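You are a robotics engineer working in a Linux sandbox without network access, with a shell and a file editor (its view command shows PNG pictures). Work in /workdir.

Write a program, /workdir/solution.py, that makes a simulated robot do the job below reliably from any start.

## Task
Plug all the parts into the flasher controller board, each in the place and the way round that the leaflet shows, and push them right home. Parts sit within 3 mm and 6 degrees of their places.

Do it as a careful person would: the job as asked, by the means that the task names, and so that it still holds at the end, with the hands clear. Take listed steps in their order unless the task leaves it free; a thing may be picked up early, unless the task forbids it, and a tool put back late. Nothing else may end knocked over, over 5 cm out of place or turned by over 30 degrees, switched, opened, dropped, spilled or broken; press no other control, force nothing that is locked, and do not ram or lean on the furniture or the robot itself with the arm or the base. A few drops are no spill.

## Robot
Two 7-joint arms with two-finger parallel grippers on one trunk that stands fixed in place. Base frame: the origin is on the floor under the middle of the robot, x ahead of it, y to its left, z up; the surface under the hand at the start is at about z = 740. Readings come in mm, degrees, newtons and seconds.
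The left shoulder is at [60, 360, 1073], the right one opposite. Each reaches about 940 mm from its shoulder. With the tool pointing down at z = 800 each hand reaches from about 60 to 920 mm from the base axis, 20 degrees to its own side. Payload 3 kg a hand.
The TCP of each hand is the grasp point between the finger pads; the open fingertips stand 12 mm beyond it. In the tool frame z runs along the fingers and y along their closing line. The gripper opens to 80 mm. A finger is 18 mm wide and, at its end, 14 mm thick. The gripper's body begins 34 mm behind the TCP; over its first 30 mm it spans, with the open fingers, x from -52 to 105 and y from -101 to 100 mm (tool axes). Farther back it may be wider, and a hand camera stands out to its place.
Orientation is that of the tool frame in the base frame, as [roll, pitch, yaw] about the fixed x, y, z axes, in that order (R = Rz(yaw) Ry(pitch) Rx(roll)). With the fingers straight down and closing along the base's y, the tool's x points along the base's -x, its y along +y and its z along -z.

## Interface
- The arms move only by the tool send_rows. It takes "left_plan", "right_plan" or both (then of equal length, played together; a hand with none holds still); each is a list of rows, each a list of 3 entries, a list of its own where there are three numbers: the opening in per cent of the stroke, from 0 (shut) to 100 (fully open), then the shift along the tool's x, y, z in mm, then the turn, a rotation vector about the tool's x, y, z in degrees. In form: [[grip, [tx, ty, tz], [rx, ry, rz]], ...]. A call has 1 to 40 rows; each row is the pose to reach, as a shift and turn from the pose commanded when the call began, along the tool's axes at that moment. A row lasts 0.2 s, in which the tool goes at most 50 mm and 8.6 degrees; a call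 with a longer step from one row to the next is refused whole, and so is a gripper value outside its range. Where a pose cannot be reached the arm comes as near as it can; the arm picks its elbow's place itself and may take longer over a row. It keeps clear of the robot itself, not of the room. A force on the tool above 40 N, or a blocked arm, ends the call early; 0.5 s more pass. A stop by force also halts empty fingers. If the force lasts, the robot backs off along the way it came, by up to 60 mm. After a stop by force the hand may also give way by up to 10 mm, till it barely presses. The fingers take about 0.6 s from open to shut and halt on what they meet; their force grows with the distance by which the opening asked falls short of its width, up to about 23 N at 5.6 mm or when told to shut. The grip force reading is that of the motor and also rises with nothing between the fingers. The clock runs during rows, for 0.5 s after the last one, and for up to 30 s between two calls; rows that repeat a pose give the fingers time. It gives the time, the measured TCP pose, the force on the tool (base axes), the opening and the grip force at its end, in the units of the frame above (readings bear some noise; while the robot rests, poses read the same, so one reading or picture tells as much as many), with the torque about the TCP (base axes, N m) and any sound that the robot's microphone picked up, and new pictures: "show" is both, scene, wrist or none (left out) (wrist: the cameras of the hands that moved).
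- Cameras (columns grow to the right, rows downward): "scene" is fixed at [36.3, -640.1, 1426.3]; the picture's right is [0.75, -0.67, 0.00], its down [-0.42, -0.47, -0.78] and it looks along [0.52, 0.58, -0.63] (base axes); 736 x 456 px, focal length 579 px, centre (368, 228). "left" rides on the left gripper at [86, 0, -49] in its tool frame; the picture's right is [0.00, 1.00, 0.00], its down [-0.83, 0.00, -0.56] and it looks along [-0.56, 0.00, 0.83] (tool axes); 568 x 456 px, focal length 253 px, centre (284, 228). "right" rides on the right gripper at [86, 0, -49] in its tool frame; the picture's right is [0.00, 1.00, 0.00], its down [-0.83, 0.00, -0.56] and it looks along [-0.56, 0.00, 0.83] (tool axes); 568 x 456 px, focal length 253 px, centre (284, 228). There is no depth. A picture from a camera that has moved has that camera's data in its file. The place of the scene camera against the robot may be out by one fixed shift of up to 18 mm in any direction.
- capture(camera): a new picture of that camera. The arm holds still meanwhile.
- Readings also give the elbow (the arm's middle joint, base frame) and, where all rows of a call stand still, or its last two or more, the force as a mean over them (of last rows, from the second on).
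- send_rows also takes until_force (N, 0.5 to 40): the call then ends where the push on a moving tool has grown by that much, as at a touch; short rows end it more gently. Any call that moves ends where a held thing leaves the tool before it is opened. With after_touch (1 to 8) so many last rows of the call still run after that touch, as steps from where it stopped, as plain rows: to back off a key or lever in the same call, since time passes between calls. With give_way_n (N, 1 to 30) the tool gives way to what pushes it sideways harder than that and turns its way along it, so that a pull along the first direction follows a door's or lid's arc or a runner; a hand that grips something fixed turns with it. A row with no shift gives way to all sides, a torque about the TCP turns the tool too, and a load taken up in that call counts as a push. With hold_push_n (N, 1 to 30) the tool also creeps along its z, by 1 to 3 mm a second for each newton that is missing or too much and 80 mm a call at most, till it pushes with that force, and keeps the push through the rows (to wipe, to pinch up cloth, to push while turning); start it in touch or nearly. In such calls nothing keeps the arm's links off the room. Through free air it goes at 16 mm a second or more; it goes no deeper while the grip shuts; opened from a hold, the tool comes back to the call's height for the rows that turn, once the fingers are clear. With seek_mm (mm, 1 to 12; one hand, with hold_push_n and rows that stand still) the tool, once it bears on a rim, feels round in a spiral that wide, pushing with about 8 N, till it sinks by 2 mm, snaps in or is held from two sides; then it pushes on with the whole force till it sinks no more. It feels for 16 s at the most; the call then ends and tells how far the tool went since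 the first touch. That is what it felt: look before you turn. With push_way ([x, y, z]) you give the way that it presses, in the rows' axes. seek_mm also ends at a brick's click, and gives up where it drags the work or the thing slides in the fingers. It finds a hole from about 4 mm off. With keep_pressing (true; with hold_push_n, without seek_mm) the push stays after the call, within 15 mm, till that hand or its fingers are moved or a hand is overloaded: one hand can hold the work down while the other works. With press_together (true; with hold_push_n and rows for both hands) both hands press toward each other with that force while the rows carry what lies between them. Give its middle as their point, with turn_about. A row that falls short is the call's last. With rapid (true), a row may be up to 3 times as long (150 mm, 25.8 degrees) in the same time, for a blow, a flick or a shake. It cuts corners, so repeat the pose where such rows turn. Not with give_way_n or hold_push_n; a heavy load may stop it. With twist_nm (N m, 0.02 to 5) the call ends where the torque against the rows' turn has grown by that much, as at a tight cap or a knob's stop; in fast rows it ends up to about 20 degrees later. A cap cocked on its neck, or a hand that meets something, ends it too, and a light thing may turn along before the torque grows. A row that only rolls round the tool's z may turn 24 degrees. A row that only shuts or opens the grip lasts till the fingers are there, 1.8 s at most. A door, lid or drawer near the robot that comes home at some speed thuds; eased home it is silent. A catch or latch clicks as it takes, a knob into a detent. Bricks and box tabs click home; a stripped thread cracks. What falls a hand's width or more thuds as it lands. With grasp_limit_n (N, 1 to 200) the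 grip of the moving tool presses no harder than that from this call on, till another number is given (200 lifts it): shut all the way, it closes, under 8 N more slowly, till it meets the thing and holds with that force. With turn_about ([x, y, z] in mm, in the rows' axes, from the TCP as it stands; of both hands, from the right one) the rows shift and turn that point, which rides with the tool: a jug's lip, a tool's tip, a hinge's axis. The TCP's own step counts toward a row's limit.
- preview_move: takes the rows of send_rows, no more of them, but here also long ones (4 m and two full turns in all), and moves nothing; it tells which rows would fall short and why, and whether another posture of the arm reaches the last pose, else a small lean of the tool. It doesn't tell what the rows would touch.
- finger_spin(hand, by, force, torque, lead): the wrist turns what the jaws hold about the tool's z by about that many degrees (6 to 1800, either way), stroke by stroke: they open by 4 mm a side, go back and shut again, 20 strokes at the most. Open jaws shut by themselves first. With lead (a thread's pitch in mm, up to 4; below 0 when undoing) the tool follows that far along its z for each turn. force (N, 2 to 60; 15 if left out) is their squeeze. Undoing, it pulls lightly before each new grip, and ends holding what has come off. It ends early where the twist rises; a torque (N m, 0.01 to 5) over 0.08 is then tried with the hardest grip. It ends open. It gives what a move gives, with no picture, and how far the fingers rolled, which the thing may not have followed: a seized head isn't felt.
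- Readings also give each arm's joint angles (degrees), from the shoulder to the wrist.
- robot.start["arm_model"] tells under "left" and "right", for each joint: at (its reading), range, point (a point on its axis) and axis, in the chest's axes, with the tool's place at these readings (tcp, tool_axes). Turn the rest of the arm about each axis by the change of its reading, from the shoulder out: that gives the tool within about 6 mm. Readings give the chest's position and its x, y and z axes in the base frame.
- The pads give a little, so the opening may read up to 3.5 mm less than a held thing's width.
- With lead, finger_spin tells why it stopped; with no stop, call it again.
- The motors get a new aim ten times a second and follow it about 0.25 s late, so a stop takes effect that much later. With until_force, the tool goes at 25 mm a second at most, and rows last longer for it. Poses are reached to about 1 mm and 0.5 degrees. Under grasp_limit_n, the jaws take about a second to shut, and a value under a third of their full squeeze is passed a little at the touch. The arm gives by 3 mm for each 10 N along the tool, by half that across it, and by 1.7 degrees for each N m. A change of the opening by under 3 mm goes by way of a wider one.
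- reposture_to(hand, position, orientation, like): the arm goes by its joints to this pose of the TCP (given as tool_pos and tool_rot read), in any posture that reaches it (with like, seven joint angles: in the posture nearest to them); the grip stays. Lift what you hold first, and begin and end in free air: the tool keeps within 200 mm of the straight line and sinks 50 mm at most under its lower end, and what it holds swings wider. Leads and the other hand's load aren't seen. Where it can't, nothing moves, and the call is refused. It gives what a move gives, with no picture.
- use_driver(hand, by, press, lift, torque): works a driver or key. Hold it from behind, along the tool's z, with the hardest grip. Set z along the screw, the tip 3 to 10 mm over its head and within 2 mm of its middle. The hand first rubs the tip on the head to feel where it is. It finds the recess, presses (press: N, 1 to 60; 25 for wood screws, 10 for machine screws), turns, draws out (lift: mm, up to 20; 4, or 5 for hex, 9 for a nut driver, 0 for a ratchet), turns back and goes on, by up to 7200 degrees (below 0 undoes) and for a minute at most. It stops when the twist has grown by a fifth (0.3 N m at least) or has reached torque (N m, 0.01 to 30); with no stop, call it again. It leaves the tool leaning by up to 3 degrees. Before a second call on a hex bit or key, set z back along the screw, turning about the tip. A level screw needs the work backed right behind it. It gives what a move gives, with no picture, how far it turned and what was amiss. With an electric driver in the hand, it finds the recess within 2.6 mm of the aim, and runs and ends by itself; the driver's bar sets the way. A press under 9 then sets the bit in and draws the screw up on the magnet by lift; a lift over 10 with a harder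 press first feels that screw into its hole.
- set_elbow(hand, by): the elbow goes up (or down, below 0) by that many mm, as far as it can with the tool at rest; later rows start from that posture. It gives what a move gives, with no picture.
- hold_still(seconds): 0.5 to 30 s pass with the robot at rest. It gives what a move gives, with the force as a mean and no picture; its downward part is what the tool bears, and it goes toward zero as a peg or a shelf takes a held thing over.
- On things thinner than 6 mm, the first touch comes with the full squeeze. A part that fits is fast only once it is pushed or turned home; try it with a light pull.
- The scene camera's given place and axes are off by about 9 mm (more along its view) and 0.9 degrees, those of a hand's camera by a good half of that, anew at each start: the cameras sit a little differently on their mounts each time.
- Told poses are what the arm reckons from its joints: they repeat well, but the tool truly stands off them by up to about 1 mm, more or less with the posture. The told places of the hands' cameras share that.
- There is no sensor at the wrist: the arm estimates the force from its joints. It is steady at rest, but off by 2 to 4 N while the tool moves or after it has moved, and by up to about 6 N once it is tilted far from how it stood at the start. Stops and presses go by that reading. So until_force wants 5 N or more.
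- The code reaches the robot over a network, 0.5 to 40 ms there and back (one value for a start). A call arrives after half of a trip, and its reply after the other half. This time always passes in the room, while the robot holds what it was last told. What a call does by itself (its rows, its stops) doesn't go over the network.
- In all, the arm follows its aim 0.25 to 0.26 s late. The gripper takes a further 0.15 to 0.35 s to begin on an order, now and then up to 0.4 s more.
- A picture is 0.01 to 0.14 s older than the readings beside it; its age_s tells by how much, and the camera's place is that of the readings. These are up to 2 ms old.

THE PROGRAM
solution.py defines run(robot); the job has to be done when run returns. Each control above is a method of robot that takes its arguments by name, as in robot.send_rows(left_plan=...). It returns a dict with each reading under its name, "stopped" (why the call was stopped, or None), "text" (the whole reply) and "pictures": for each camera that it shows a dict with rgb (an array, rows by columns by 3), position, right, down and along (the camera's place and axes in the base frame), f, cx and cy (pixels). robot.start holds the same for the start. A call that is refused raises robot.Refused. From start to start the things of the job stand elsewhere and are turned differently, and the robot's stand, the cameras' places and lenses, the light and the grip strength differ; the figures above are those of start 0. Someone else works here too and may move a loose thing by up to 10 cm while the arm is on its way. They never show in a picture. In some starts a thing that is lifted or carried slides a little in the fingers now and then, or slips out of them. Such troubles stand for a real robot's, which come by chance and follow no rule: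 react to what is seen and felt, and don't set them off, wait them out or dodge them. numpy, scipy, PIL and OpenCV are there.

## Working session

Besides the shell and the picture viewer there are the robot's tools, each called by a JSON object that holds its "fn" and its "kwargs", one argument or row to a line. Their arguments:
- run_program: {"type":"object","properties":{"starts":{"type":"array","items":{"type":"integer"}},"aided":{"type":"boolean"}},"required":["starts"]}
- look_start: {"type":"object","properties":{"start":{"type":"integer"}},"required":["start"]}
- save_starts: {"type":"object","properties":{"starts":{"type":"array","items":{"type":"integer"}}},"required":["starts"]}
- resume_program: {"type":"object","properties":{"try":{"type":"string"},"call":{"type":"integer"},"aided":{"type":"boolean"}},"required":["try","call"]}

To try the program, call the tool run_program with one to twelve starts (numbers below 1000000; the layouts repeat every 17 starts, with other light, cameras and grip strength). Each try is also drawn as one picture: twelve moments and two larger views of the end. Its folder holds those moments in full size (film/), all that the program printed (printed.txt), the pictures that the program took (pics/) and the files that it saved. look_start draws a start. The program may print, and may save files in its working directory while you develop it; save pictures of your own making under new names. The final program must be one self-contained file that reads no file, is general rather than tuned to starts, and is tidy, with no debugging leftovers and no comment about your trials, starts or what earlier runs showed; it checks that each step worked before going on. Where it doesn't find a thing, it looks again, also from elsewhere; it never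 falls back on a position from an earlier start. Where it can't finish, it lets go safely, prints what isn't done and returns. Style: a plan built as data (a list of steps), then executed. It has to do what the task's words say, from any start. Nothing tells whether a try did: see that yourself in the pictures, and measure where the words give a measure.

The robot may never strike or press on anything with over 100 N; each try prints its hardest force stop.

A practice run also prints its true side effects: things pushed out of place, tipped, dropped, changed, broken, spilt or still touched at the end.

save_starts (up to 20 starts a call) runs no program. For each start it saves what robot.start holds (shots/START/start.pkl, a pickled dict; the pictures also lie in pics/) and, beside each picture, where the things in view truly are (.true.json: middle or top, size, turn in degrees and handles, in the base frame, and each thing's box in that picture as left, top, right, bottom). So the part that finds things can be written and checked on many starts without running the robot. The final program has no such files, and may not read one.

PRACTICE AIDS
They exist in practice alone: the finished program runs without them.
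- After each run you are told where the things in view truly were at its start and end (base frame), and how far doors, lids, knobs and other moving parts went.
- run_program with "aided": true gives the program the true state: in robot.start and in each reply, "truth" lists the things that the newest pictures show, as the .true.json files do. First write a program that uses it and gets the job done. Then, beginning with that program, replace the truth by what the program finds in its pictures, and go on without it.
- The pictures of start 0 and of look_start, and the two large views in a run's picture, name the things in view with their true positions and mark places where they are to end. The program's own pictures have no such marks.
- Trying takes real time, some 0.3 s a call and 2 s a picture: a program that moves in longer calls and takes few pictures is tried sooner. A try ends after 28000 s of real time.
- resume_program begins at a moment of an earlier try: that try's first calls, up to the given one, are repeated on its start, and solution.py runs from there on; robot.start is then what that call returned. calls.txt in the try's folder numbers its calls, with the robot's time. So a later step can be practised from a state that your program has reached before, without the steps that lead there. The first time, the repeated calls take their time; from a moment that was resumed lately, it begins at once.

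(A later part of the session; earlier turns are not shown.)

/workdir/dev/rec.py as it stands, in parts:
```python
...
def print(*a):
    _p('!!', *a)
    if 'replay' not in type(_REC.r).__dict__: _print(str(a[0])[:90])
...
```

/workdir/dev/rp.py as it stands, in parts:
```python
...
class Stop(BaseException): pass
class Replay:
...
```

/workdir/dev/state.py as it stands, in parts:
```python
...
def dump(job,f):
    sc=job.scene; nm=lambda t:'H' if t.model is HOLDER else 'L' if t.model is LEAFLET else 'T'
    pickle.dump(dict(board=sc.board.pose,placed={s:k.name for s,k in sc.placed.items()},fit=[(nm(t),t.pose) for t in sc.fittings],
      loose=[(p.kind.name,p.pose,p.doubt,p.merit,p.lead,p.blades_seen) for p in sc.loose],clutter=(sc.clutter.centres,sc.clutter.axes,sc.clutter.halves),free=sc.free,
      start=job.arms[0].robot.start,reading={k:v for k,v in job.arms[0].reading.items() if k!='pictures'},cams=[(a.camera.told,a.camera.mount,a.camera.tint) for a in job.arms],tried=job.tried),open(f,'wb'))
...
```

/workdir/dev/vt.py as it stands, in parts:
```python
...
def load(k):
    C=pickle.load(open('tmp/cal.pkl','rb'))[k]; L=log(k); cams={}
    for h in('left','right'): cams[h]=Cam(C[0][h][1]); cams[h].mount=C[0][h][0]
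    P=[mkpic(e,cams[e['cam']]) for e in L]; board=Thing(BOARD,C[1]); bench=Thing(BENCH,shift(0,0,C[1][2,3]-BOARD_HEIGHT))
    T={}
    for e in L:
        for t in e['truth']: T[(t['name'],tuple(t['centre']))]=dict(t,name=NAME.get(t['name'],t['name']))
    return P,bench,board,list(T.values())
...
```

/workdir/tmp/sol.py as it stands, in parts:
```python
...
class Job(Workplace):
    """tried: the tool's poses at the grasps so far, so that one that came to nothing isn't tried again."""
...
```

```bash
cd /workdir; cat dev/rec.py dev/calls.py; grep -h -B2 "shut to" runs/015_start*/log.txt | cut -c1-220 | head -90
```

```text
# ---- DEV ONLY: recording ----
import pickle, traceback, time as _time
class _Rec:
    def __init__(s, r):
        s.r, s.start, s.Refused, s.log, s.n = r, r.start, r.Refused, [], 0
        s.log.append(('start', {}, s.strip(r.start)))
    def strip(s, reply):
        out = dict(reply)
        out['pictures'] = {c: {k: v for k, v in p.items() if k != 'rgb'} for c, p in (reply.get('pictures') or {}).items()}
        return out
    def __getattr__(s, name):
        def call(**kw):
            s.n += 1
            try: reply = getattr(s.r, name)(**kw)
            except s.Refused as e:
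                s.log.append((name, kw, str(e))); raise
            s.log.append((name, kw, s.strip(reply)))
            return reply
        return call
_REC = None
_EVENTS = []
def _ev(tag, **data):
    _EVENTS.append((_REC.n if _REC else 0, tag, data))
def _wrap(cls, name, after=None):
    f = getattr(cls, name)
    def g(self, *a, **k):
        n0 = _REC.n
        r = f(self, *a, **k)
        if after: after(self, r, n0, *a, **k)
        return r
    setattr(cls, name, g)
_LINES = []
_print = print
def _p(*a):
    _LINES.append(' '.join(map(str, (f'[{_REC.n}]', *a))))
    if 'replay' in type(_REC.r).__dict__: _print(_LINES[-1], flush=True)
def print(*a):
    _p('!!', *a)
    if 'replay' not in type(_REC.r).__dict__: _print(str(a[0])[:90])
def _desc(m):
    put = m.goal @ inverse(m.grasp.held)
    return f"{m.arm.name[0]}{'>' if m.plugs_in else '~'}({tool_yaw(m.grasp.pick):.0f},{tool_tilt(m.grasp.pick):.0f}|{tool_yaw(put):.0f},{tool_tilt(put):.0f} w{m.grasp.width:.0f}+{m.grasp.opening-m.grasp.span:.0f})"
_wrap(Job, 'choose', lambda s, r, n, step: _p(step.socket, 'NONE', r[0].centre.round()) if r[1] is None else (_ev('choose', socket=step.socket, pose=r[0].pose, goal=r[1].goal), _p(step.socket, r[0].centre.round(), f'up {r[0].pose[2,2]:.1f}', _desc(r[1]))))
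_wrap(Job, 'take_stock', lambda s, r, n, *a: _p('stock', len(s.scene.loose), ' '.join(f'{p.merit:.2f}' for p in s.scene.loose), [k.name for k in s.missing()]))
_wrap(Job, 'look_for_missing', lambda s, r, n, pics: _p('  looked', len(pics), 'missing', [k.name for k in s.missing()], 'last', s.scene.loose and (s.scene.loose[-1].kind.name, s.scene.loose[-1].centre.round(), round(s.scene.loose[-1].merit, 2))))
_wrap(Job, 'look_at', lambda s, r, n, arm, part: _p(f'  look {(r.centre-part.centre).round(1)} merit {r.merit:.2f} lead {r.lead:.1f} calls {_REC.n-n}'))
_wrap(Job, 'find_blades', lambda s, r, n, b: (_ev('blades', pose=r.pose), _p(f'  blades {bearing(r.pose[:3,0]):.0f} {r.blades_seen} calls {_REC.n-n}', [(t['yaw']) for t in s.arms[0].reading.get('truth') or [] if t['name'] == 'buzzer'])))
_wrap(Job, 'seat_of', lambda s, r, n, arm, kind, goal: _p(f'  seat {r[1]} {step_between(goal, r[0].pose).round(1)} merit {r[0].merit:.2f} calls {_REC.n-n}'))
_wrap(Job, 'push_in', lambda s, r, n, arm, goal: _p(f'  push {r} off {(arm.tool - arm.load.tool_for(goal))[:3,3].round(1)} {arm.sounds}', 'seek' * ('seek_mm' in _REC.log[-1][1])))
_oc = Job.carry_to
def _carry(s, arm, goal):
    before = arm.load.part.pose; c = arm.load.part.model.centre
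    try: return _oc(s, arm, goal)
    finally:
        if _REC.log[-1][0] == 'capture':
            now = arm.load.part.pose; _ev('carried', held=now, before=before, kind=arm.load.part.kind.name)
            t = [apply(inverse(arm.tool), t['centre']) for t in _REC.log[-1][2].get('truth') or []]; t = [(x - apply(now, c)).round(1) for x in t if np.linalg.norm(x - apply(now, c)) < 20]
            _p(f'  held {(apply(now, c) - apply(before, c)).round(1)} {rotation_vector(now @ inverse(before)).round(1)} true', *t)
Job.carry_to = _carry
_wrap(Job, 'put_back', lambda s, r, n, arm: _p('  put back at', arm.tool[:3,3].round()))
_run = run
def run(robot):
    global _REC
    np.set_printoptions(suppress=True, precision=2, linewidth=170)
    _REC = _Rec(robot)
    try: _run(_REC)
    except Exception: traceback.print_exc(); _p('!! CRASH', traceback.format_exc())
    finally:
        if 'replay' not in type(robot).__dict__: pickle.dump((_REC.log, _EVENTS), open('rec.pkl', 'wb')); open('log.txt', 'w').write('\n'.join(_LINES) + '\n')
_wrap(Job, 'press_on', lambda s, r, n, part, force, onward=None: _p('  touched', r.name, r.tool[:3,3].round(1), round(tool_yaw(r.tool)), round(tool_tilt(r.tool)), onward))
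import sys,pickle,numpy as np
np.set_printoptions(suppress=True)
log,ev=pickle.load(open(f'/workdir/runs/{sys.argv[1]}/rec.pkl','rb'))
a,b=int(sys.argv[2]),int(sys.argv[3]); W=int(sys.argv[4]) if len(sys.argv)>4 else 30
for n in range(a,min(b+1,len(log))):
    nm,kw,r=log[n]
    if isinstance(r,str): print(n,nm,'REFUSED',r); continue
    if nm=='capture':
        h=kw['camera']; p=log[[k for k in range(n) if log[k][0]!='capture'][-1]][2][h+'_tool_pos']
        print(n,'capture',h,[(t['name'],t['centre'],t['yaw'],t['tilt']) for t in r.get('truth') or [] if np.linalg.norm(np.array(t['centre'])-p)<(int(sys.argv[5]) if len(sys.argv)>5 else 30) and 'board' not in t['name'] and 'socket' not in t['name']]); continue
    h='left' if 'left_plan' in kw or kw.get('hand')=='left' else 'right'
    if nm=='reposture_to': print(n,h[0],'reposture',r[h+'_tool_pos'],r['stopped']); continue
    rows=kw.get(h+'_plan',[[0,[0]*3]])
    extra=[l for l in r['text'].split('\n') if not l.startswith(('left','right','time_s','chest','heard','stopped','done','Done'))]
    print(n,h[0],r['time_s'],len(rows),'g%.0f'%rows[-1][0],{k[:5]:(np.round(v,1).tolist()) for k,v in kw.items() if 'plan' not in k and 'way' not in k} or '',r[h+'_tool_pos'],np.round(r[h+'_tool_rot']),'F',r[h+'_wrist_force'],'w',r[h+'_width'],r.get('heard') or '',(r['stopped'] or '')[:W])
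[114] FUSE 3 [ 564. -114.  743.] up 0.0 r~(-259,-0|-0,0 w19+9)
[118]   look [0.9 0.1 0.1] merit 0.91 lead 0.0 calls 1
[121] !! blue fuse into FUSE 3: the fingers shut to 11.4 mm
--
[134] FUSE 3 [ 562. -114.  743.] up 0.0 r~(-80,-0|90,0 w19+9)
[138]   look [-0.5  0.9 -0. ] merit 0.73 lead 0.0 calls 1
[141] !! blue fuse into FUSE 3: the fingers shut to 11.4 mm
[143] FUSE 3 [ 561. -113.  743.] up 0.0 r~(-260,-0|0,-0 w19+9)
[147]   look [-2.3 -1.9 -0. ] merit 0.96 lead 0.0 calls 1
[150] !! blue fuse into FUSE 3: the fingers shut to 11.4 mm
--
[163] FUSE 3 [ 554. -116.  743.] up 0.0 r~(-80,-0|-270,0 w19+9)
[167]   look [-0.7  1.1 -0. ] merit 0.77 lead 0.0 calls 1
[170] !! blue fuse into FUSE 3: the fingers shut to 11.4 mm
[172] FUSE 3 [ 554. -114.  743.] up 0.0 r~(-260,-0|0,-0 w19+9)
[176]   look [-1.2 -1.5  0.1] merit 0.97 lead 0.0 calls 1
[179] !! blue fuse into FUSE 3: the fingers shut to 11.4 mm
[181] FUSE 3 [ 552. -116.  743.] up 0.0 r~(-260,-0|-0,0 w19+9)
[185]   look [-2.2 -0.3  0.1] merit 0.97 lead 0.0 calls 1
[188] !! blue fuse into FUSE 3: the fingers shut to 11.4 mm
[190] FUSE 3 [ 550. -116.  743.] up 0.0 r~(-80,-0|90,-0 w19+9)
[197]   look [-3.9 -0.7 -0.3] merit 0.90 lead 0.0 calls 4
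[200] !! blue fuse into FUSE 3: the fingers shut to 11.4 mm
--
[236] FUSE 3 [ 543. -119.  743.] up 0.0 r~(-259,-0|0,-0 w19+9)
[240]   look [0.9 0.6 0.1] merit 0.97 lead 0.0 calls 1
[243] !! blue fuse into FUSE 3: the fingers shut to 11.4 mm
[245] FUSE 3 [ 544. -118.  743.] up 0.0 r~(-79,-0|90,-0 w19+9)
[249]   look [-1.8 -0.   0. ] merit 0.62 lead 0.0 calls 1
[252] !! blue fuse into FUSE 3: the fingers shut to 11.4 mm
[254] FUSE 3 [ 542. -118.  743.] up 0.0 r~(-259,-0|0,-0 w19+9)
[258]   look [-1.5 -2.4  0.1] merit 0.97 lead 0.0 calls 1
[261] !! blue fuse into FUSE 3: the fingers shut to 11.4 mm
--
[521] fetch r~(43,-15|-0,-15 w19+9)
[526]   look [ 0.3 -0.5 -0.1] merit 0.94 lead 0.0 calls 1
[530] !! red fuse into FUSE 1: the fingers shut to 0.0 mm
--
[583] FUSE 1 [822. -26. 743.] up 0.0 r~(-155,15|0,15 w19+9)
[588]   look [-0.8  1.   0. ] merit 0.98 lead 0.0 calls 1
[592] !! red fuse into FUSE 1: the fingers shut to 11.2 mm
--
[43] fetch r~(-35,-0|-45,-0 w19+4)
[47]   look [ 0.8 -1.2  0.2] merit 0.87 lead 0.0 calls 1
[50] !! blue fuse into FUSE 3: the fingers shut to 11.6 mm
--
[238] FUSE 2 [501. 156. 742.] up 0.0 l~(-91,-0|-135,0 w19+9)
[242]   look [-0.5 -0.4  0.2] merit 0.90 lead 0.0 calls 1
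[245] !! yellow fuse into FUSE 2: the fingers shut to 12.2 mm
--
[299] FUSE 1 [583.   7. 742.] up 0.0 l~(19,-0|-0,0 w19+9)
[303]   look [0.  0.  0.1] merit 0.93 lead 0.0 calls 1
[306] !! red fuse into FUSE 1: the fingers shut to 11.4 mm
[309] FUSE 1 [583.   7. 742.] up 0.0 l~(-162,-0|-0,-0 w19+9)
[313]   look [-0.   2.8  0. ] merit 0.85 lead 0.0 calls 1
[316] !! red fuse into FUSE 1: the fingers shut to 11.4 mm
--
[234] fetch r~(-207,22|-45,22 w19+9)
[239]   look [-2.1  0.2  0. ] merit 0.97 lead 0.0 calls 1
[243] !! red fuse into FUSE 1: the fingers shut to 0.0 mm
```

```bash
cd /workdir; grep -n "fetch r~(-20\|FUSE 1.*(-20" runs/015_start*/log.txt; python3 dev/calls.py 015_start71 238 246 30 60; sed -n '/\[234\]/,$p' runs/015_start71/log.txt | head -20 | cut -c1-170
```

```text
runs/015_start54/log.txt:59:[265] fetch r~(-207,22|-45,22 w19+9)
runs/015_start71/log.txt:55:[234] fetch r~(-207,22|-45,22 w19+9)
238 r 429.8 11 g39  [834.2, -45.6, 806.5] [-180.  -22.  -27.] F [-1.6, -1.0, 1.5] w 31.0  
239 capture right []
240 r 430.7 2 g39  [831.9, -44.7, 789.9] [180. -22. -27.] F [-1.6, -1.4, 2.3] w 31.0  
241 r 434.6 17 g39 {'until': 6.0} [831.5, -44.6, 754.9] [180. -22. -26.] F [-1.6, -2.4, 1.1] w 31.0  stopped in row 17 (right hand)
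242 r 435.5 2 g39  [831.6, -44.6, 755.0] [180. -22. -26.] F [-1.7, -2.5, 0.6] w 31.0  
243 r 436.8 2 g0  [831.6, -44.5, 755.3] [180. -22. -26.] F [-1.9, -1.9, 2.4] w 0.0  
244 r 437.9 2 g8  [831.6, -44.5, 755.1] [180. -22. -26.] F [-1.5, -2.2, 1.2] w 5.9  
245 r 439.2 4 g8  [831.6, -45.0, 805.0] [180. -22. -26.] F [-1.0, -2.7, -0.3] w 5.9  
246 r 443.0 11 g8  [500.4, -59.3, 1001.2] [-180.    0.  -27.] F [-1.0, -0.6, 0.2] w 5.9  
[234]   seat True [-0.7  1.3  0.2  3.2  1.  -0.9] merit 0.81 calls 1
[234] fetch r~(-207,22|-45,22 w19+9)
[239]   look [-2.1  0.2  0. ] merit 0.97 lead 0.0 calls 1
[243] !! red fuse into FUSE 1: the fingers shut to 0.0 mm
[245] FUSE 1 [834. -46. 742.] up 0.0 r~(43,-15|-0,-15 w19+9)
[249] !! red fuse into FUSE 1: it isn't where it was
[250]   looked 0 missing ['red fuse'] last ('relay', array([895., 114., 759.]), np.float64(0.63))
[256]   looked 3 missing ['red fuse'] last ('relay', array([895., 114., 759.]), np.float64(0.63))
[264]   looked 3 missing [] last ('red fuse', array([854., -52., 742.]), np.float64(0.7))
[264] FUSE 1 [854. -52. 742.] up 0.0 r~(-162,22|90,22 w19+9)
[269]   look [-2.7  1.  -0. ] merit 0.95 lead 0.0 calls 1
[276]   held [ 1.1 -0.9  0.7] [-0.7  0.4  0.4] true [ 0.9  1.  -0. ]
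[282]   look [-2.1 -0.5  0.1] merit 0.88 lead 0.0 calls 1
[282] FUSE 1 [516.  14. 742.] up 0.0 r>(88,42|0,-45 w19+9)
[286]   look [-0.2 -0.1 -0.1] merit 0.94 lead 0.0 calls 1
[293]   held [-0.1 -0.3  0.3] [ 1.1 -1.5 -0.6] true [ 1.4  0.4 -0.4]
[296]   push True off [0.1 0.2 0.4] snap 
[299]   seat True [0.4 0.3 0.  0.1 0.2 0. ] merit 0.82 calls 1
[301] !! All the parts are plugged in.
```

```bash
cd /workdir; cat src/f_parts*; sed -n '/^def fit/,/^def /p' src/d_vision.py | head -80
```

```text
# ----------------------------------------------------------------------------------------------
# Finding parts
# ----------------------------------------------------------------------------------------------

@dataclass(eq=False)
class Part(Thing):
    """merit: how well it explains its pictures. lead: by how much it beats itself turned round.

    blades_seen: whether the yaw of a buzzer, which doesn't show from above, has been found.
    """
    kind: Kind = None
    merit: float = 0.0
    lead: float = 0.0
    blades_seen: bool = False

    @property
    def upright(self):
        return self.pose[2, 2] > 0.9

    @property
    def foot(self):
        return apply(self.pose, self.model.corners)[:, 2].min()

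    def at(self, where, doubt=None):
        return replace(self, pose=where, doubt=self.doubt if doubt is None else doubt)

    def settled_on(self, level):
        return self.at(shift(0, 0, level - self.foot) @ self.pose)


def height_under(things, places):
    """The height of the topmost surface at each place."""
    depth = np.full(len(places), np.inf)
    eyes = np.c_[np.asarray(places)[:, :2], np.full(len(places), 2000.0)]
    for thing in things:
        back = inverse(thing.pose)
        depth = np.minimum(depth, thing.model.cast(apply(back, eyes), np.tile(-back[:3, 2], (len(eyes), 1)))[0])
    return 2000 - depth


def gains(picture, pixels, others):
    """For each pixel and material, how much better (-1 to 1) it explains the pixel than the other things do.

    Also gives how far each pixel's ray is free; that is 0 where the picture shows nothing.
    """
    depth, expected, _ = cast([*others, *picture.hand], picture.eye, picture.rays(pixels))
    likely = likelihoods(sample(picture.features, pixels))
    likely[:, MATERIAL["black"]] += 0.5 * likely[:, MATERIAL["grey"]]
    usual = likely[np.arange(len(pixels)), expected]
    usual += np.where(expected == MATERIAL["bench"], 0.3 * likely[:, MATERIAL["shadow"]], 0)
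    floor = likely[:, MATERIAL["unknown"], None]
    hidden = (expected == MATERIAL["unknown"]) | ~picture.inside(pixels)
    return (likely - usual[:, None]) / (likely + usual[:, None] + floor), np.where(hidden, 0, depth)


def window_about(picture, point, radius, cells):
    steps = np.linspace(-1, 1, cells) * radius * picture.scale(point) * picture.obliquity(point)
    return picture.project(point) + np.stack(np.meshgrid(steps, steps), -1)


def agreement(part, pictures, others):
    """How well (up to 1) the part explains its pixels, less for its colour spilling over its outline."""
    score, area, body = 0.0, 60.0, MATERIAL[part.kind.colour]
    for picture in pictures:
        pixels = window_about(picture, part.centre, part.model.radius + 5, 44).reshape(-1, 2)
        gain, free = gains(picture, pixels, others)
        depth, material, _ = cast([part], picture.eye, picture.rays(pixels))
        shown, covered = depth < free + 1, np.uint8(material >= 0).reshape(44, 44)
        rim = (cv2.dilate(covered, np.ones((9, 9))) > cv2.dilate(covered, np.ones((3, 3)))).ravel() & (free > 0)
        score += np.maximum(gain[shown, material[shown]], gain[shown, body]).sum() - gain[rim, body].clip(0).sum()
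        area += shown.sum()
    return score / area


def marks_shown(part, pictures, others):
    """The evidence, up to 1 a picture and mark, for or against screws, stripe or chip being where they should."""
    evidence, body = 0.0, MATERIAL[part.kind.colour]
    for picture in pictures:
        window = window_about(picture, part.centre, part.model.radius, 64)
        pixels, seen = window.reshape(-1, 2), picture.inside(window.reshape(-1, 2))
        depth, material, normal = cast([part], picture.eye, picture.rays(pixels))
        seen &= depth < cast([*others, *picture.hand], picture.eye, picture.rays(pixels))[0]
        seen &= cv2.erode(np.uint8(seen).reshape(64, 64), np.ones((3, 3))).ravel() > 0
        features = sample(picture.features, pixels)
        for number in set(material[seen]) - {body, MATERIAL["brass"]}:
            marked = seen & (material == number)
            plain = seen & (material == body) & (normal @ unit(normal[marked].mean(0)) > 0.7)
            if plain.sum() > 10:
                way = CLASS_MEANS[number] - CLASS_MEANS[body]
                strength = (features[marked].mean(0) - np.median(features[plain], axis=0)) @ way / (way @ way)
                area = marked.sum() * np.sum((window[0, 1] - window[0, 0]) ** 2)
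                evidence += min(area / 40, 1) * np.clip(strength / 0.12 - 1, -1, 1)
    return evidence


def resting_poses(kind, rest, picture, pixel, others):
    """The poses in which a part could rest like that with its middle on a pixel's ray, each with its doubt."""
    level, around = others[0].pose[2, 3], np.array([(0, 0, 0), (7, 0, 0), (-7, 0, 0), (0, 7, 0), (0, -7, 0)])
    rise, result = apply(rest, kind.model.centre)[2], []
    span = 360 // max(len(kind.turns), 2) if abs(rest[2, 2]) > 0.99 else 360
    for support, tolerance in ((0, 1), (PLATE_HEIGHT, 1), (HOLDER_HEIGHT, 1), (BOARD_HEIGHT, 1), (BOARD_HEIGHT + 11, 4)):
        for sunk in {0, rest[2, 3] * (rest[2, 2] > 0.99 and support in (HOLDER_HEIGHT, BOARD_HEIGHT + 11))}:
            place = picture.on_level(pixel, level + support - sunk + rise) - rise * Z
            if np.abs(height_under(others, place + around) - level - support).min() < tolerance:
                doubt = (4, 4, 4, 12, 12, 12) if support > 20 else (4, 4, 0.3, 4, 4, 12) if sunk else (4, 4, 0.1, 0.5, 0.5, 12)
                result += [(shift(place) @ turn(Z, yaw) @ rest, doubt) for yaw in range(0, span, 15)]
    return result


def likely_poses(kind, picture, pixel, others):
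    """For each way of resting, the two poses that best explain the picture about a pixel, as parts."""
    cells, slack, chosen = 26, 8, []
    middle = picture.on_level(pixel, others[0].pose[2, 3] + 15)
    wide = window_about(picture, middle, 1.1 * kind.model.radius * (cells + 2 * slack) / cells, cells + 2 * slack)
    gain, free = gains(picture, wide.reshape(-1, 2), others)
    gain = np.where(free > np.linalg.norm(middle - picture.eye) - 45, gain[:, MATERIAL[kind.colour]] + 0.2, 0)
    shifted = np.lib.stride_tricks.sliding_window_view(gain.reshape(wide.shape[:2]), (cells, cells))
    rays = picture.rays(wide[slack:-slack, slack:-slack].reshape(-1, 2))
    for rest in kind.rests:
        poses = resting_poses(kind, rest, picture, pixel, others)
        if not poses:
            continue
        backs = np.array([inverse(where) for where, _ in poses])
        eyes = np.repeat(backs[:, :3, :3] @ picture.eye + backs[:, :3, 3], len(rays), axis=0)
        met = kind.model.cast(eyes, (rays @ backs[:, :3, :3].transpose(0, 2, 1)).reshape(-1, 3))[1]
        drawn = kind.model.materials[met].reshape(len(poses), -1) == MATERIAL[kind.colour]
        scores, first = drawn @ shifted.reshape(-1, cells * cells).T, len(chosen)
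        for number in np.argsort(-scores.max(1)):
            where, sigmas = poses[number]
            if len(chosen) < first + 2 and all(np.linalg.norm(step_between(where, part.pose)[3:]) > 35
                                               or abs(where[2, 3] - part.pose[2, 3]) > 4 for part in chosen[first:]):
                row, column = divmod(scores[number].argmax(), 2 * slack + 1)
                centre = apply(where, kind.model.centre)
                moved = picture.on_level(pixel + wide[row, column] - wide[slack, slack], centre[2])
                where = shift(moved - centre) @ where
                chosen.append(Part(kind.model, where, doubt_of(where, sigmas, shift(moved)), kind))
    return chosen


def best_views(part, pictures, others, count=3):
    """The pictures that show a part unhidden and largest."""
    rated, corners = [], apply(part.pose, part.model.corners)
    points = part.centre + np.array([(0, 0, 4), (9, 0, 4), (-9, 0, 4), (0, 9, 4), (0, -9, 4)])
    for picture in pictures:
        pixels, seen = seen_at(picture, points)
        if seen.sum() >= 3:
            seen &= cast(others, picture.eye, picture.rays(pixels))[0] > np.linalg.norm(part.centre - picture.eye) - 15
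            area = cv2.contourArea(cv2.convexHull(np.float32(picture.project(corners))))
            rated.append((seen.mean() ** 2 * area / picture.obliquity(part.centre) ** 2, picture))
    return [picture for rating, picture in sorted(rated, key=lambda pair: -pair[0])[:count] if rating > 30]


def oddness(part):
    """What counts against a way of resting that is seldom found: on its head, or on a narrow side."""
    return 0.08 if part.pose[2, 2] < -0.7 else 0.04 if abs(part.pose[2, 0]) > 0.7 > part.pose[2, 2] else 0.0


def rated(part, pictures, others):
    """The part with its merit; turned half round if its marks and outline speak for that."""
    half_turn = turn(Z, 180)
    rivals = [part]
    if len(part.kind.turns) == 1:
        rivals.append(part.at(part.pose @ half_turn, adjoint(half_turn) @ part.doubt @ adjoint(half_turn).T))
    marks = np.array([marks_shown(rival, pictures, others) for rival in rivals])
    outline = np.array([edge_support(rival, pictures, others) for rival in rivals])
    support = marks + 4 * outline
    support[0] += min(part.lead, 1)
    best = np.argmax(support)
    merit = 0.5 * agreement(rivals[best], pictures, others) + 0.75 * outline[best] - oddness(part)
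    return replace(rivals[best], merit=merit + 0.12 * np.clip(marks[best] / len(pictures), -1, 1), lead=np.ptp(support))


def fitted(guess, pictures, others):
    """The part fitted to pictures and rated."""
    reach = np.clip(3 * max(picture.scale(guess.centre) for picture in pictures), 3, 7)
    return rated(fit(guess, pictures, others, (reach, 0.6 * reach, 2, 1.5)), pictures, others)


def patches(picture, colour, others):
    """Part-sized patches of a colour that the other things don't account for: worth, pixel and place."""
    pixels = np.stack(np.meshgrid(*(np.arange(0.5, side, 2) for side in picture.size)), -1)
    number, marked = MATERIAL[colour], np.zeros(pixels.shape[:2], np.uint8)
    possible = picture.coarse_shares[..., [number] + [MATERIAL["grey"]] * (colour == "black")].sum(-1) > 0.15
    gain, free = gains(picture, pixels[possible], others)
    marked[possible] = (gain[:, number] > 0.5) & (free > 0) & (free < 600)
    marked = cv2.morphologyEx(cv2.morphologyEx(marked, cv2.MORPH_OPEN, np.ones((2, 2)), anchor=(0, 0)),
                              cv2.MORPH_CLOSE, np.ones((3, 3)))
    _, _, stats, middles = cv2.connectedComponentsWithStats(marked)
    result = []
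    for (*_, width, height, area), middle in zip(stats[1:], 2 * middles[1:] + 2.5):
        place = picture.on_level(middle, others[0].pose[2, 3] + 15)
        to_mm = 2 / picture.scale(place)
        if 50 < area * to_mm ** 2 < 3500 and max(width, height) * to_mm < 110:
            result.append((area / picture.obliquity(place) ** 5, middle, place))
    return result


def best_part(guesses, pictures, others):
    """The guess that fits the pictures best, or None."""
    viewed = [(guess, best_views(guess, pictures, others)) for guess in guesses]
    ranked = sorted(((agreement(guess, views, others) - 2 * oddness(guess), guess, views)
                     for guess, views in viewed if views), key=lambda row: -row[0])
    rivals = [(fitted(guess, views, others), guess, views) for rating, guess, views in ranked[:5]
              if rating > max(ranked[0][0] - 0.35, 0.05)]
    best, guess, views = max(rivals, key=lambda rival: rival[0].merit, default=(None,) * 3)
    if best is None or best.merit < 0.3:
        return None
    doubt = adjoint(inverse(best.pose) @ guess.pose)
    again = replace(best, doubt=doubt @ guess.doubt @ doubt.T, lead=0.0)
    return fitted(again, best_views(best, pictures, others, 4) or views, others)


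def find_parts(kinds, pictures, others, wanted):
    """Parts of these kinds, best first, at places that wanted(place) accepts; others[0] is the bench."""
    found = []
    for colour in dict.fromkeys(kind.colour for kind in kinds):
        known, tried = others + [part for part in found if part.merit > 0.55], []
        leads = [(picture, *patch) for picture in pictures for patch in patches(picture, colour, known)]
        for picture, _, pixel, place in sorted(leads, key=lambda lead: -lead[1]):
            sure = [part for part in found if part.merit > 0.55]
            explained = any(np.linalg.norm(np.cross(part.centre - picture.eye, picture.rays(pixel)))
                            < 0.8 * part.model.radius for part in sure if part.kind.colour == colour)
            tries = 5 if any(np.linalg.norm(place - part.centre) < 20 for part in found) else 2
            if explained or not wanted(place) or sum(np.linalg.norm(place - old) < 15 for old in tried) >= tries:
                continue
            tried.append(place)
            best = best_part([guess for kind in KINDS if kind.colour == colour
                              for guess in likely_poses(kind, picture, pixel, others + sure)], pictures, others + sure)
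            if best and best.merit > 0.35:
                same = [part for part in found if np.linalg.norm(part.centre - best.centre) < 15]
                if all(part.merit < best.merit for part in same):
                    found = [part for part in found if part not in same] + [best]
    return sorted((part for part in found if part.kind in kinds), key=lambda part: -part.merit)


BLADE_YAWS = np.arange(0, 180, 2.0)


def blade_evidence(buzzer, picture, others):
    """For each of the yaws, how well its blades account for the upright edges seen under a standing buzzer."""
    foot = buzzer.pose[:3, 3] - 4 * Z
    steps = np.arange(-10, 10.1, 0.2) * picture.scale(foot)
    pixels = picture.project(foot) + np.stack(np.meshgrid(steps, steps[10:-10:2]), -1)
    rays, blur = picture.rays(pixels.reshape(-1, 2)), 0.8 / (steps[1] - steps[0])
    free = cast([*others, *picture.hand], picture.eye, rays)[0] > np.linalg.norm(foot - picture.eye) - 9
    free &= ~np.isin(cast([buzzer], picture.eye, rays)[1], [MATERIAL["white"], MATERIAL["black"]])
    free = cv2.erode(np.uint8(free).reshape(pixels.shape[:2]), np.ones((5, 7))) > 0
    image = cv2.GaussianBlur(np.log(sample(picture.colours, pixels) + 8), (0, 0), blur / 2)
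    slopes = np.array([np.gradient(np.roll(image, by, axis=1), axis=1)[free] for by in range(-2, 3)])
    evidence = np.zeros(len(BLADE_YAWS))
    for number, yaw in enumerate(BLADE_YAWS if free.sum() > 300 else []):
        back = inverse(shift(buzzer.pose[:3, 3]) @ turn(Z, yaw))
        _, met, normal = buzzer.model.cast(apply(back, picture.eye), rays @ back[:3, :3].T)
        faces = [np.float32((met == solid) & (np.abs(normal[:, 0]) > least)).reshape(free.shape)
                 for solid in (2, 3) for least in (-1, 0.7)]
        faces = np.array([np.gradient(cv2.GaussianBlur(face, (0, 0), blur, sigmaY=blur / 2), axis=1)[free] for face in faces])
        shares = faces @ slopes
        explained = np.sum(shares * np.linalg.solve(faces @ faces.T + np.diag([0.01, 0.05] * 2), shares), axis=(1, 2))
        evidence[number] = -np.log(1 - explained.max() / np.sum(slopes[2] ** 2) * 0.9)
    return evidence
def fit(guess, pictures, others, reaches=(5, 3, 2, 1.5)):
    """The thing, moved within its doubt to where its edges lie on those of the pictures."""
    thing, known = guess, np.linalg.inv(guess.doubt)
    for reach in reaches:
        slopes, offsets, weights = [np.zeros((0, 6))], [[]], [[]]
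        for picture in pictures:
            edges = visible_edges(picture, thing, others)
            if len(edges.points):
                offset, clarity = find_edges(picture, edges, reach)
                slopes.append(edge_slopes(picture, thing.pose, edges))
                offsets.append(offset)
                weights.append(edges.weight * clarity * 3)
        slopes, offsets, weights = np.vstack(slopes), np.concatenate(offsets), np.concatenate(weights)
        pull_back, step = known @ step_between(guess.pose, thing.pose), np.zeros(6)
        for width in reach * np.array([1, 0.6, 0.4, 0.3, 0.3]):
            weighted = slopes.T * (weights / (1 + ((offsets - slopes @ step) / width) ** 2))
            doubt = np.linalg.inv(weighted @ slopes + known)
            step = doubt @ (weighted @ offsets - pull_back)
        thing = replace(guess, pose=nudged(thing.pose, step), doubt=doubt)
    return thing


def edge_support(thing, pictures, others):
```

```bash
cd /workdir; cat dev/q.py; for r in runs/014_start*; do echo $r $(tail -1 $r/printed.txt | cut -c1-150); done; ls tmp/state*; cat dev/drop.py
```

```text
# helper: replay to a call and hand back the job
from rp import *
import io, contextlib
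def cache(run):
    of=sol.find_parts
    def cached(kinds,pictures,others,wanted):
        f=f'tmp/cache_{run}.pkl'; big=len(pictures)>8 and not getattr(cached,'used',0)
        if big: cached.used=1
        if big and os.path.exists(f): return [Part(KIND[n].model,w,d,KIND[n],m,l) for n,w,d,m,l in pickle.load(open(f,'rb'))]
        r=of(kinds,pictures,others,wanted)
        if big: pickle.dump([(p.kind.name,p.pose,p.doubt,p.merit,p.lead) for p in r],open(f,'wb'))
        return r
    sol.find_parts=cached
    return of
def pic_at(job,R,n):
    h=R.log[n][1]['camera']; arm=job.arms[h=='right']; shot=R.shot(n,h)
    w=R.log[[k for k in range(n) if R.log[k][0]!='capture'][-1]][2][h+'_width']
    return Picture(shot,arm.camera,told_pose(shot)@inverse(arm.camera.told),w)
def upto(run,n,quiet=True,rec=True):
    J={}
    init=sol.Job.__init__
    def spy(s,*a): init(s,*a); J['job']=s
    sol.Job.__init__=spy
    R=Replay(run,n)
    with contextlib.redirect_stdout(io.StringIO() if quiet else sys.stdout):
        try: sol.run(R)
        except Stop: pass
    sol.Job.__init__=init
    return J['job'],R
def joints(run):
    log,_=pickle.load(open(f'runs/{run}/rec.pkl','rb'))
    for n,(nm,kw,r) in enumerate(log):
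        if nm=='send_rows':
            h='left' if 'left_plan' in kw else 'right'
            if len(kw[h+'_plan'])>8 and 'until_force' not in kw: print(n,h[0],np.round(r[h+'_tool_pos']),np.round(r[h+'_tool_rot']),np.round(r[h+'_joint angles']))
runs/014_start17 All the parts are plugged in.
runs/014_start18 Not done: timer card into TIMER
runs/014_start19 All the parts are plugged in.
runs/014_start20 Not done: red fuse into FUSE 1
runs/014_start21 All the parts are plugged in.
runs/014_start22 Not done: timer card into TIMER; relay into RELAY 1; relay into RELAY 2; relay into RELAY
runs/014_start23 All the parts are plugged in.
runs/014_start24 Not done: timer card into TIMER
runs/014_start25 All the parts are plugged in.
runs/014_start26 Not done: yellow fuse into FUSE 2
tmp/state_014_start18_172.pkl
tmp/state_014_start20_652.pkl
tmp/state_014_start22_178.pkl
tmp/state_014_start22_253.pkl
tmp/state_014_start22_433.pkl
tmp/state_014_start23_288.pkl
tmp/state_014_start24_173.pkl
tmp/state_014_start26_373.pkl
tmp/state_014_start26_381.pkl

# ---- DEV ONLY: lets parts go on the way, to try the recovery ----
_DROP = dict(armed=False, done=set(), rng=None)
_oc2 = Job.carry_to
def _carry2(s, arm, goal):
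    if _DROP['rng'] is None: _DROP['rng'] = np.random.default_rng(int(abs(s.scene.board.pose[:2, 3].sum()) * 1000))
    key = len(s.scene.placed); kind = arm.load.part.kind
    if key not in _DROP['done']:
        _DROP['done'].add(key); _DROP['armed'] = _DROP['rng'].random() < (0.9 if kind is CARD else 0.5)
    try: return _oc2(s, arm, goal)
    finally: _DROP['armed'] = False
Job.carry_to = _carry2
_om = Arm.move
def _move2(arm, path):
    if not (_DROP['armed'] and arm.load and len(path) > 2): return _om(arm, path)
    _DROP['armed'] = False; k = int(_DROP['rng'].integers(1, len(path)))
    _om(arm, path[:k]); arm.grip(arm.width + 8); arm.grip(0); _p('  DROP', arm.load.part.kind.name, arm.tool[:3, 3].round())
    raise Trouble('dropped for practice')
Arm.move = _move2
```

```bash
cd /workdir; grep -n "DROP\|!!" runs/014_start26/log.txt | tail -22 | cut -c1-140; echo; grep -n "DROP\|!!" runs/014_start22/log.txt | cut -c1-140 | head -30; cat dev/rp.py
```

```text
5:[42]   DROP orange plug [678. -82. 834.]
6:[42] !! orange plug into 12 V IN: dropped for practice
26:[119] !! green plug into LAMP 1: it isn't where it was
60:[246]   DROP relay [508.  13. 831.]
61:[246] !! relay into RELAY 3: dropped for practice
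70:[281]   DROP knob [596. -24. 860.]
71:[281] !! knob into RATE: dropped for practice
93:[365]   DROP yellow fuse [553.  55. 829.]
94:[365] !! yellow fuse into FUSE 2: dropped for practice
98:[380] !! yellow fuse into FUSE 2: the fingers met something
100:[381] !! yellow fuse into FUSE 2: no way is left to get the part in
104:[414] !! yellow fuse into FUSE 2: no way is left to get the part in
108:[446] !! yellow fuse into FUSE 2: no way is left to get the part in
116:[497] !! Not done: yellow fuse into FUSE 2

21:[101]   DROP green plug [670. 116. 833.]
22:[101] !! green plug into LAMP 3: dropped for practice
39:[170]   DROP timer card [ 604. -128.  846.]
40:[170] !! timer card into TIMER: dropped for practice
43:[178] !! timer card into TIMER: no way is left to get the part in
54:[253] !! timer card into TIMER: no way is left to get the part in
65:[327] !! timer card into TIMER: no way is left to get the part in
80:[434] !! relay into RELAY 1: the left arm was held up: out of reach
81:[435] !! relay into RELAY 1: the left arm was held up: out of reach
82:[436] !! relay into RELAY 1: the left arm was held up: out of reach
83:[437] !! relay into RELAY 2: the left arm was held up: out of reach
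84:[438] !! relay into RELAY 2: the left arm was held up: out of reach
85:[439] !! relay into RELAY 2: the left arm was held up: out of reach
86:[440] !! Not done: timer card into TIMER; relay into RELAY 1; relay into RELAY 2; relay into RELAY 3; knob into RATE; buzzer into BUZZER;
# replay a recorded run offline:  python3 rp.py 008_start0 [stop_at_call]
from vt import *
import glob
class Stop(BaseException): pass
class Replay:
    replay=True
    class Refused(Exception): pass
    def __init__(s,run,stop=10**9):
        s.dir='runs/'+run; s.log,s.events=pickle.load(open(s.dir+'/rec.pkl','rb')); s.n=0; s.start=s.log[0][2]; s.stop=stop
        s.files=dict(zip([n for n,e in enumerate(s.log) if e[0]=='capture'],sorted((f for f in glob.glob(s.dir+'/pics/*.png') if '/000_' not in f),key=lambda f:int(f.split('/')[-1].split('_')[0]))))
    def shot(s,n,c): return dict(s.log[n][2]['pictures'][c],rgb=cv2.imread(s.files[n])[...,::-1].copy())
    def __getattr__(s,name):
        def call(**kw):
            s.n+=1
            if s.n>s.stop or s.n>=len(s.log): raise Stop()
            nm,k,reply=s.log[s.n]
            if nm!=name: print('DIVERGED at',s.n,nm,name); raise Stop()
            if isinstance(reply,str): raise s.Refused(reply)
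            return dict(reply,pictures={c:s.shot(s.n,c) for c in reply['pictures']})
        return call
if __name__=='__main__':
    exec(open('dev/rec.py').read(),sol.__dict__)
    try: sol.run(Replay(sys.argv[1],*map(int,sys.argv[2:])))
    except Stop: pass
```

```bash
cd /workdir; cat > dev/u2.py <<'E'
import sys,pickle,glob,numpy as np
for r in sorted(glob.glob('/workdir/runs/01[345]_start*')):
    try: log,ev=pickle.load(open(r+'/rec.pkl','rb'))
    except Exception: continue
    seen={}
    for n,(nm,kw,rep) in enumerate(log):
        if nm!='capture' or isinstance(rep,str): continue
        h=kw['camera']; p=np.array(log[[k for k in range(n) if log[k][0]!='capture'][-1]][2][h+'_tool_pos']) if n>1 else np.zeros(3)
        for t in rep.get('truth') or []:
            if any(w in t['name'] for w in ('plug','relay','card','knob','buzzer','fuse')) and 'socket' not in t['name'] and np.linalg.norm(np.array(t['centre'])-p)>35:
                tilt=t['tilt']; c=np.round(t['centre'])
                if min(abs(tilt-a) for a in (0,90,180))>10 or c[2]>765 and tilt>10: seen.setdefault((t['name'],tuple(c//4)),[c,tilt,t['yaw'],[]])[3].append(n)
    for k,v in seen.items(): print(r[-11:],k[0],v[0],v[1],v[2],v[3][:8])
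E
python3 dev/u2.py
```

```text
/013_start5 red fuse [366. 178. 752.] 122 -106.0 [308]
014_start17 green terminal plug [557.   1. 773.] 90 -158.0 [151, 153, 155, 160]
014_start19 green terminal plug [577. 214. 786.] 22 -90.0 [64, 66, 68, 72]
014_start19 green terminal plug [540. 203. 786.] 90 -4.0 [115, 117, 119, 123]
014_start19 timer card [535.  52. 795.] 22 -90.0 [172, 174, 176, 180, 182]
014_start20 green terminal plug [662.  -9. 777.] 180 62.0 [97, 99, 104, 113, 115, 117, 128]
014_start20 buzzer [ 634. -121.  778.] 90 -92.0 [424, 426, 428, 432]
014_start21 timer card [578.  42. 774.] 115 -88.0 [177, 179, 181, 185]
014_start22 timer card [ 599. -124.  746.] 79 -91.0 [174, 176, 178, 181, 184, 187, 189, 191]
014_start23 relay [555. 150. 785.] 68 -58.0 [240, 242, 244, 246, 248, 250, 254, 256]
014_start23 relay [554. 147. 783.] 72 -46.0 [349, 401, 403, 405, 409, 416, 422, 428]
014_start23 relay [555. 146. 785.] 79 -40.0 [362, 364, 366, 370, 376, 382, 388, 443]
014_start25 green terminal plug [563. 173. 777.] 111 -99.0 [120, 122, 124, 128]
014_start25 green terminal plug [577. 132. 786.] 34 -90.0 [190, 192, 194, 196, 198, 200, 204, 206]
014_start25 timer card [530.  34. 774.] 117 -84.0 [275, 277, 279, 283]
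014_start26 black knob [614. -39. 777.] 13 -128.0 [287, 289, 291, 295]
015_start35 red fuse [770.  63. 745.] 105 70.0 [196, 198]
015_start37 yellow fuse [ 602. -124.  750.] 152 -95.0 [325, 327, 329, 333, 335, 353, 355, 357]
015_start37 yellow fuse [ 601. -124.  747.] 121 -90.0 [431, 433, 435, 437, 440, 443, 445, 447]
015_start41 yellow fuse [ 649. -116.  745.] 107 -94.0 [107, 109, 111, 115, 117, 121, 123, 125]
015_start41 red fuse [ 649. -178.  745.] 107 -87.0 [205, 207, 209]
015_start43 yellow fuse [549. 137. 745.] 106 -92.0 [211, 213, 215]
015_start43 red fuse [544.  27. 745.] 104 -55.0 [298, 300, 302, 306]
015_start71 yellow fuse [ 599. -141.  745.] 107 -90.0 [161, 163, 165, 173, 175, 177, 181, 188]
```

```bash
cd /workdir; cat dev/vt.py | head -40; cat > dev/u3.py <<'E'
# dumps the survey state of a run (up to the first choose)
from state import *
run=sys.argv[1]
J={}
def choose(s,step): dump(s,f'tmp/state_{run}_0.pkl'); raise Stop()
sol.Job.choose=choose
try: sol.run(Replay(run))
except Stop: print(run,os.path.exists(f'tmp/state_{run}_0.pkl'))
E
(for r in 014_start17 014_start19 014_start20 014_start21; do timeout 200 python3 dev/u3.py $r; done) & sleep 4; (for r in 014_start23 014_start25 014_start26 015_start37; do timeout 200 python3 dev/u3.py $r; done); wait
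```

```text
import sys, os, pickle, time, subprocess
os.environ["OMP_NUM_THREADS"]=os.environ["OPENBLAS_NUM_THREADS"]="1"
os.chdir('/workdir'); subprocess.run(['dev/build.sh']); sys.path[:0]=['tmp','dev']
import sol
from sol import *
from data import *
np.set_printoptions(suppress=True,precision=2,linewidth=170)
def told(p): return pose(np.array([p['right'],p['down'],p['along']]).T,p['position'])
def ortho(T):
    T=T.copy(); T[:3,:3]=Rotation.from_matrix(T[:3,:3]).as_matrix(); return T
NOM=pose(np.array([[0,1,0],[-math.cos(math.radians(34.2)),0,-math.sin(math.radians(34.2))],[-math.sin(math.radians(34.2)),0,math.cos(math.radians(34.2))]]).T,(86,0,-49))
class Cam:
    def __init__(s,tint=(1,1,1)): s.mount=NOM.copy(); s.told=NOM.copy(); s.pad_point=None; s.tint=np.array(tint,np.float32)
def mkpic(e,cam):
    return Picture(e['pic'],cam,ortho(told(e['pic']))@inverse(NOM),e['state'][e['cam']+'_width'])
def overlay(pic,things,others=(),sc=3,crop=None,found=False,raw=True):
    im=np.ascontiguousarray(pic.raw[...,::-1]) if raw else np.clip(pic.colours[...,::-1],0,255).astype(np.uint8)
    if crop is None: crop=(0,0,*pic.size)
    elif isinstance(crop,(int,float)):
        c=pic.project(things[0].centre).astype(int); crop=(c[0]-crop,c[1]-crop,c[0]+crop,c[1]+crop)
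    x0,y0,x1,y1=map(int,crop)
    im=cv2.warpAffine(im,np.float32([[sc,0,(0.5-x0)*sc-0.5],[0,sc,(0.5-y0)*sc-0.5]]),(int((x1-x0)*sc),int((y1-y0)*sc)),flags=cv2.INTER_CUBIC)
    for t in things:
        e=visible_edges(pic,t,[o for o in list(others)+list(things) if o is not t and not (o.model is t.model and distance(o.pose,t.pose)<8)])
        if not len(e.points): continue
        for p in e.pixels: cv2.circle(im,tuple(np.int32(((p-(x0,y0)+.5)*sc-.5)*8)),6,(255,0,255),-1,cv2.LINE_AA,3)
        if found:
            o,c=find_edges(pic,e,2)
            for p,cc in zip(e.pixels+o[:,None]*e.across,c):
                if cc>.1: cv2.circle(im,tuple(np.int32(((p-(x0,y0)+.5)*sc-.5)*8)),4,(255,255,0),-1,cv2.LINE_AA,3)
    return np.ascontiguousarray(im[::-1,::-1])
def sheet(ims,cols,out='tmp/a.png',labels=None):
    H=max(i.shape[0] for i in ims);W=max(i.shape[1] for i in ims)
    ims=[cv2.copyMakeBorder(i,0,H-i.shape[0],0,W-i.shape[1],0) for i in ims]
    for i,l in zip(ims,labels or []): cv2.putText(i,str(l),(3,13),0,0.45,(0,255,255),1)
    while len(ims)%cols: ims.append(ims[0]*0)
    cv2.imwrite(out,np.vstack([np.hstack(ims[i:i+cols]) for i in range(0,len(ims),cols)]))
TABLE=Thing(BENCH,shift(0,0,740))
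SHOW=np.array([c[:3] for c in PALETTE.values()],np.uint8); SHOW[MATERIAL['unknown']]=(255,0,255); SHOW[MATERIAL['metal']]=(0,255,255); SHOW[MATERIAL['grey']]=(90,60,120)
def labels(p):
014_start17 True
014_start23 True
014_start19 True
014_start25 True
014_start20 True
014_start26 True
014_start21 True
015_start37 True
```

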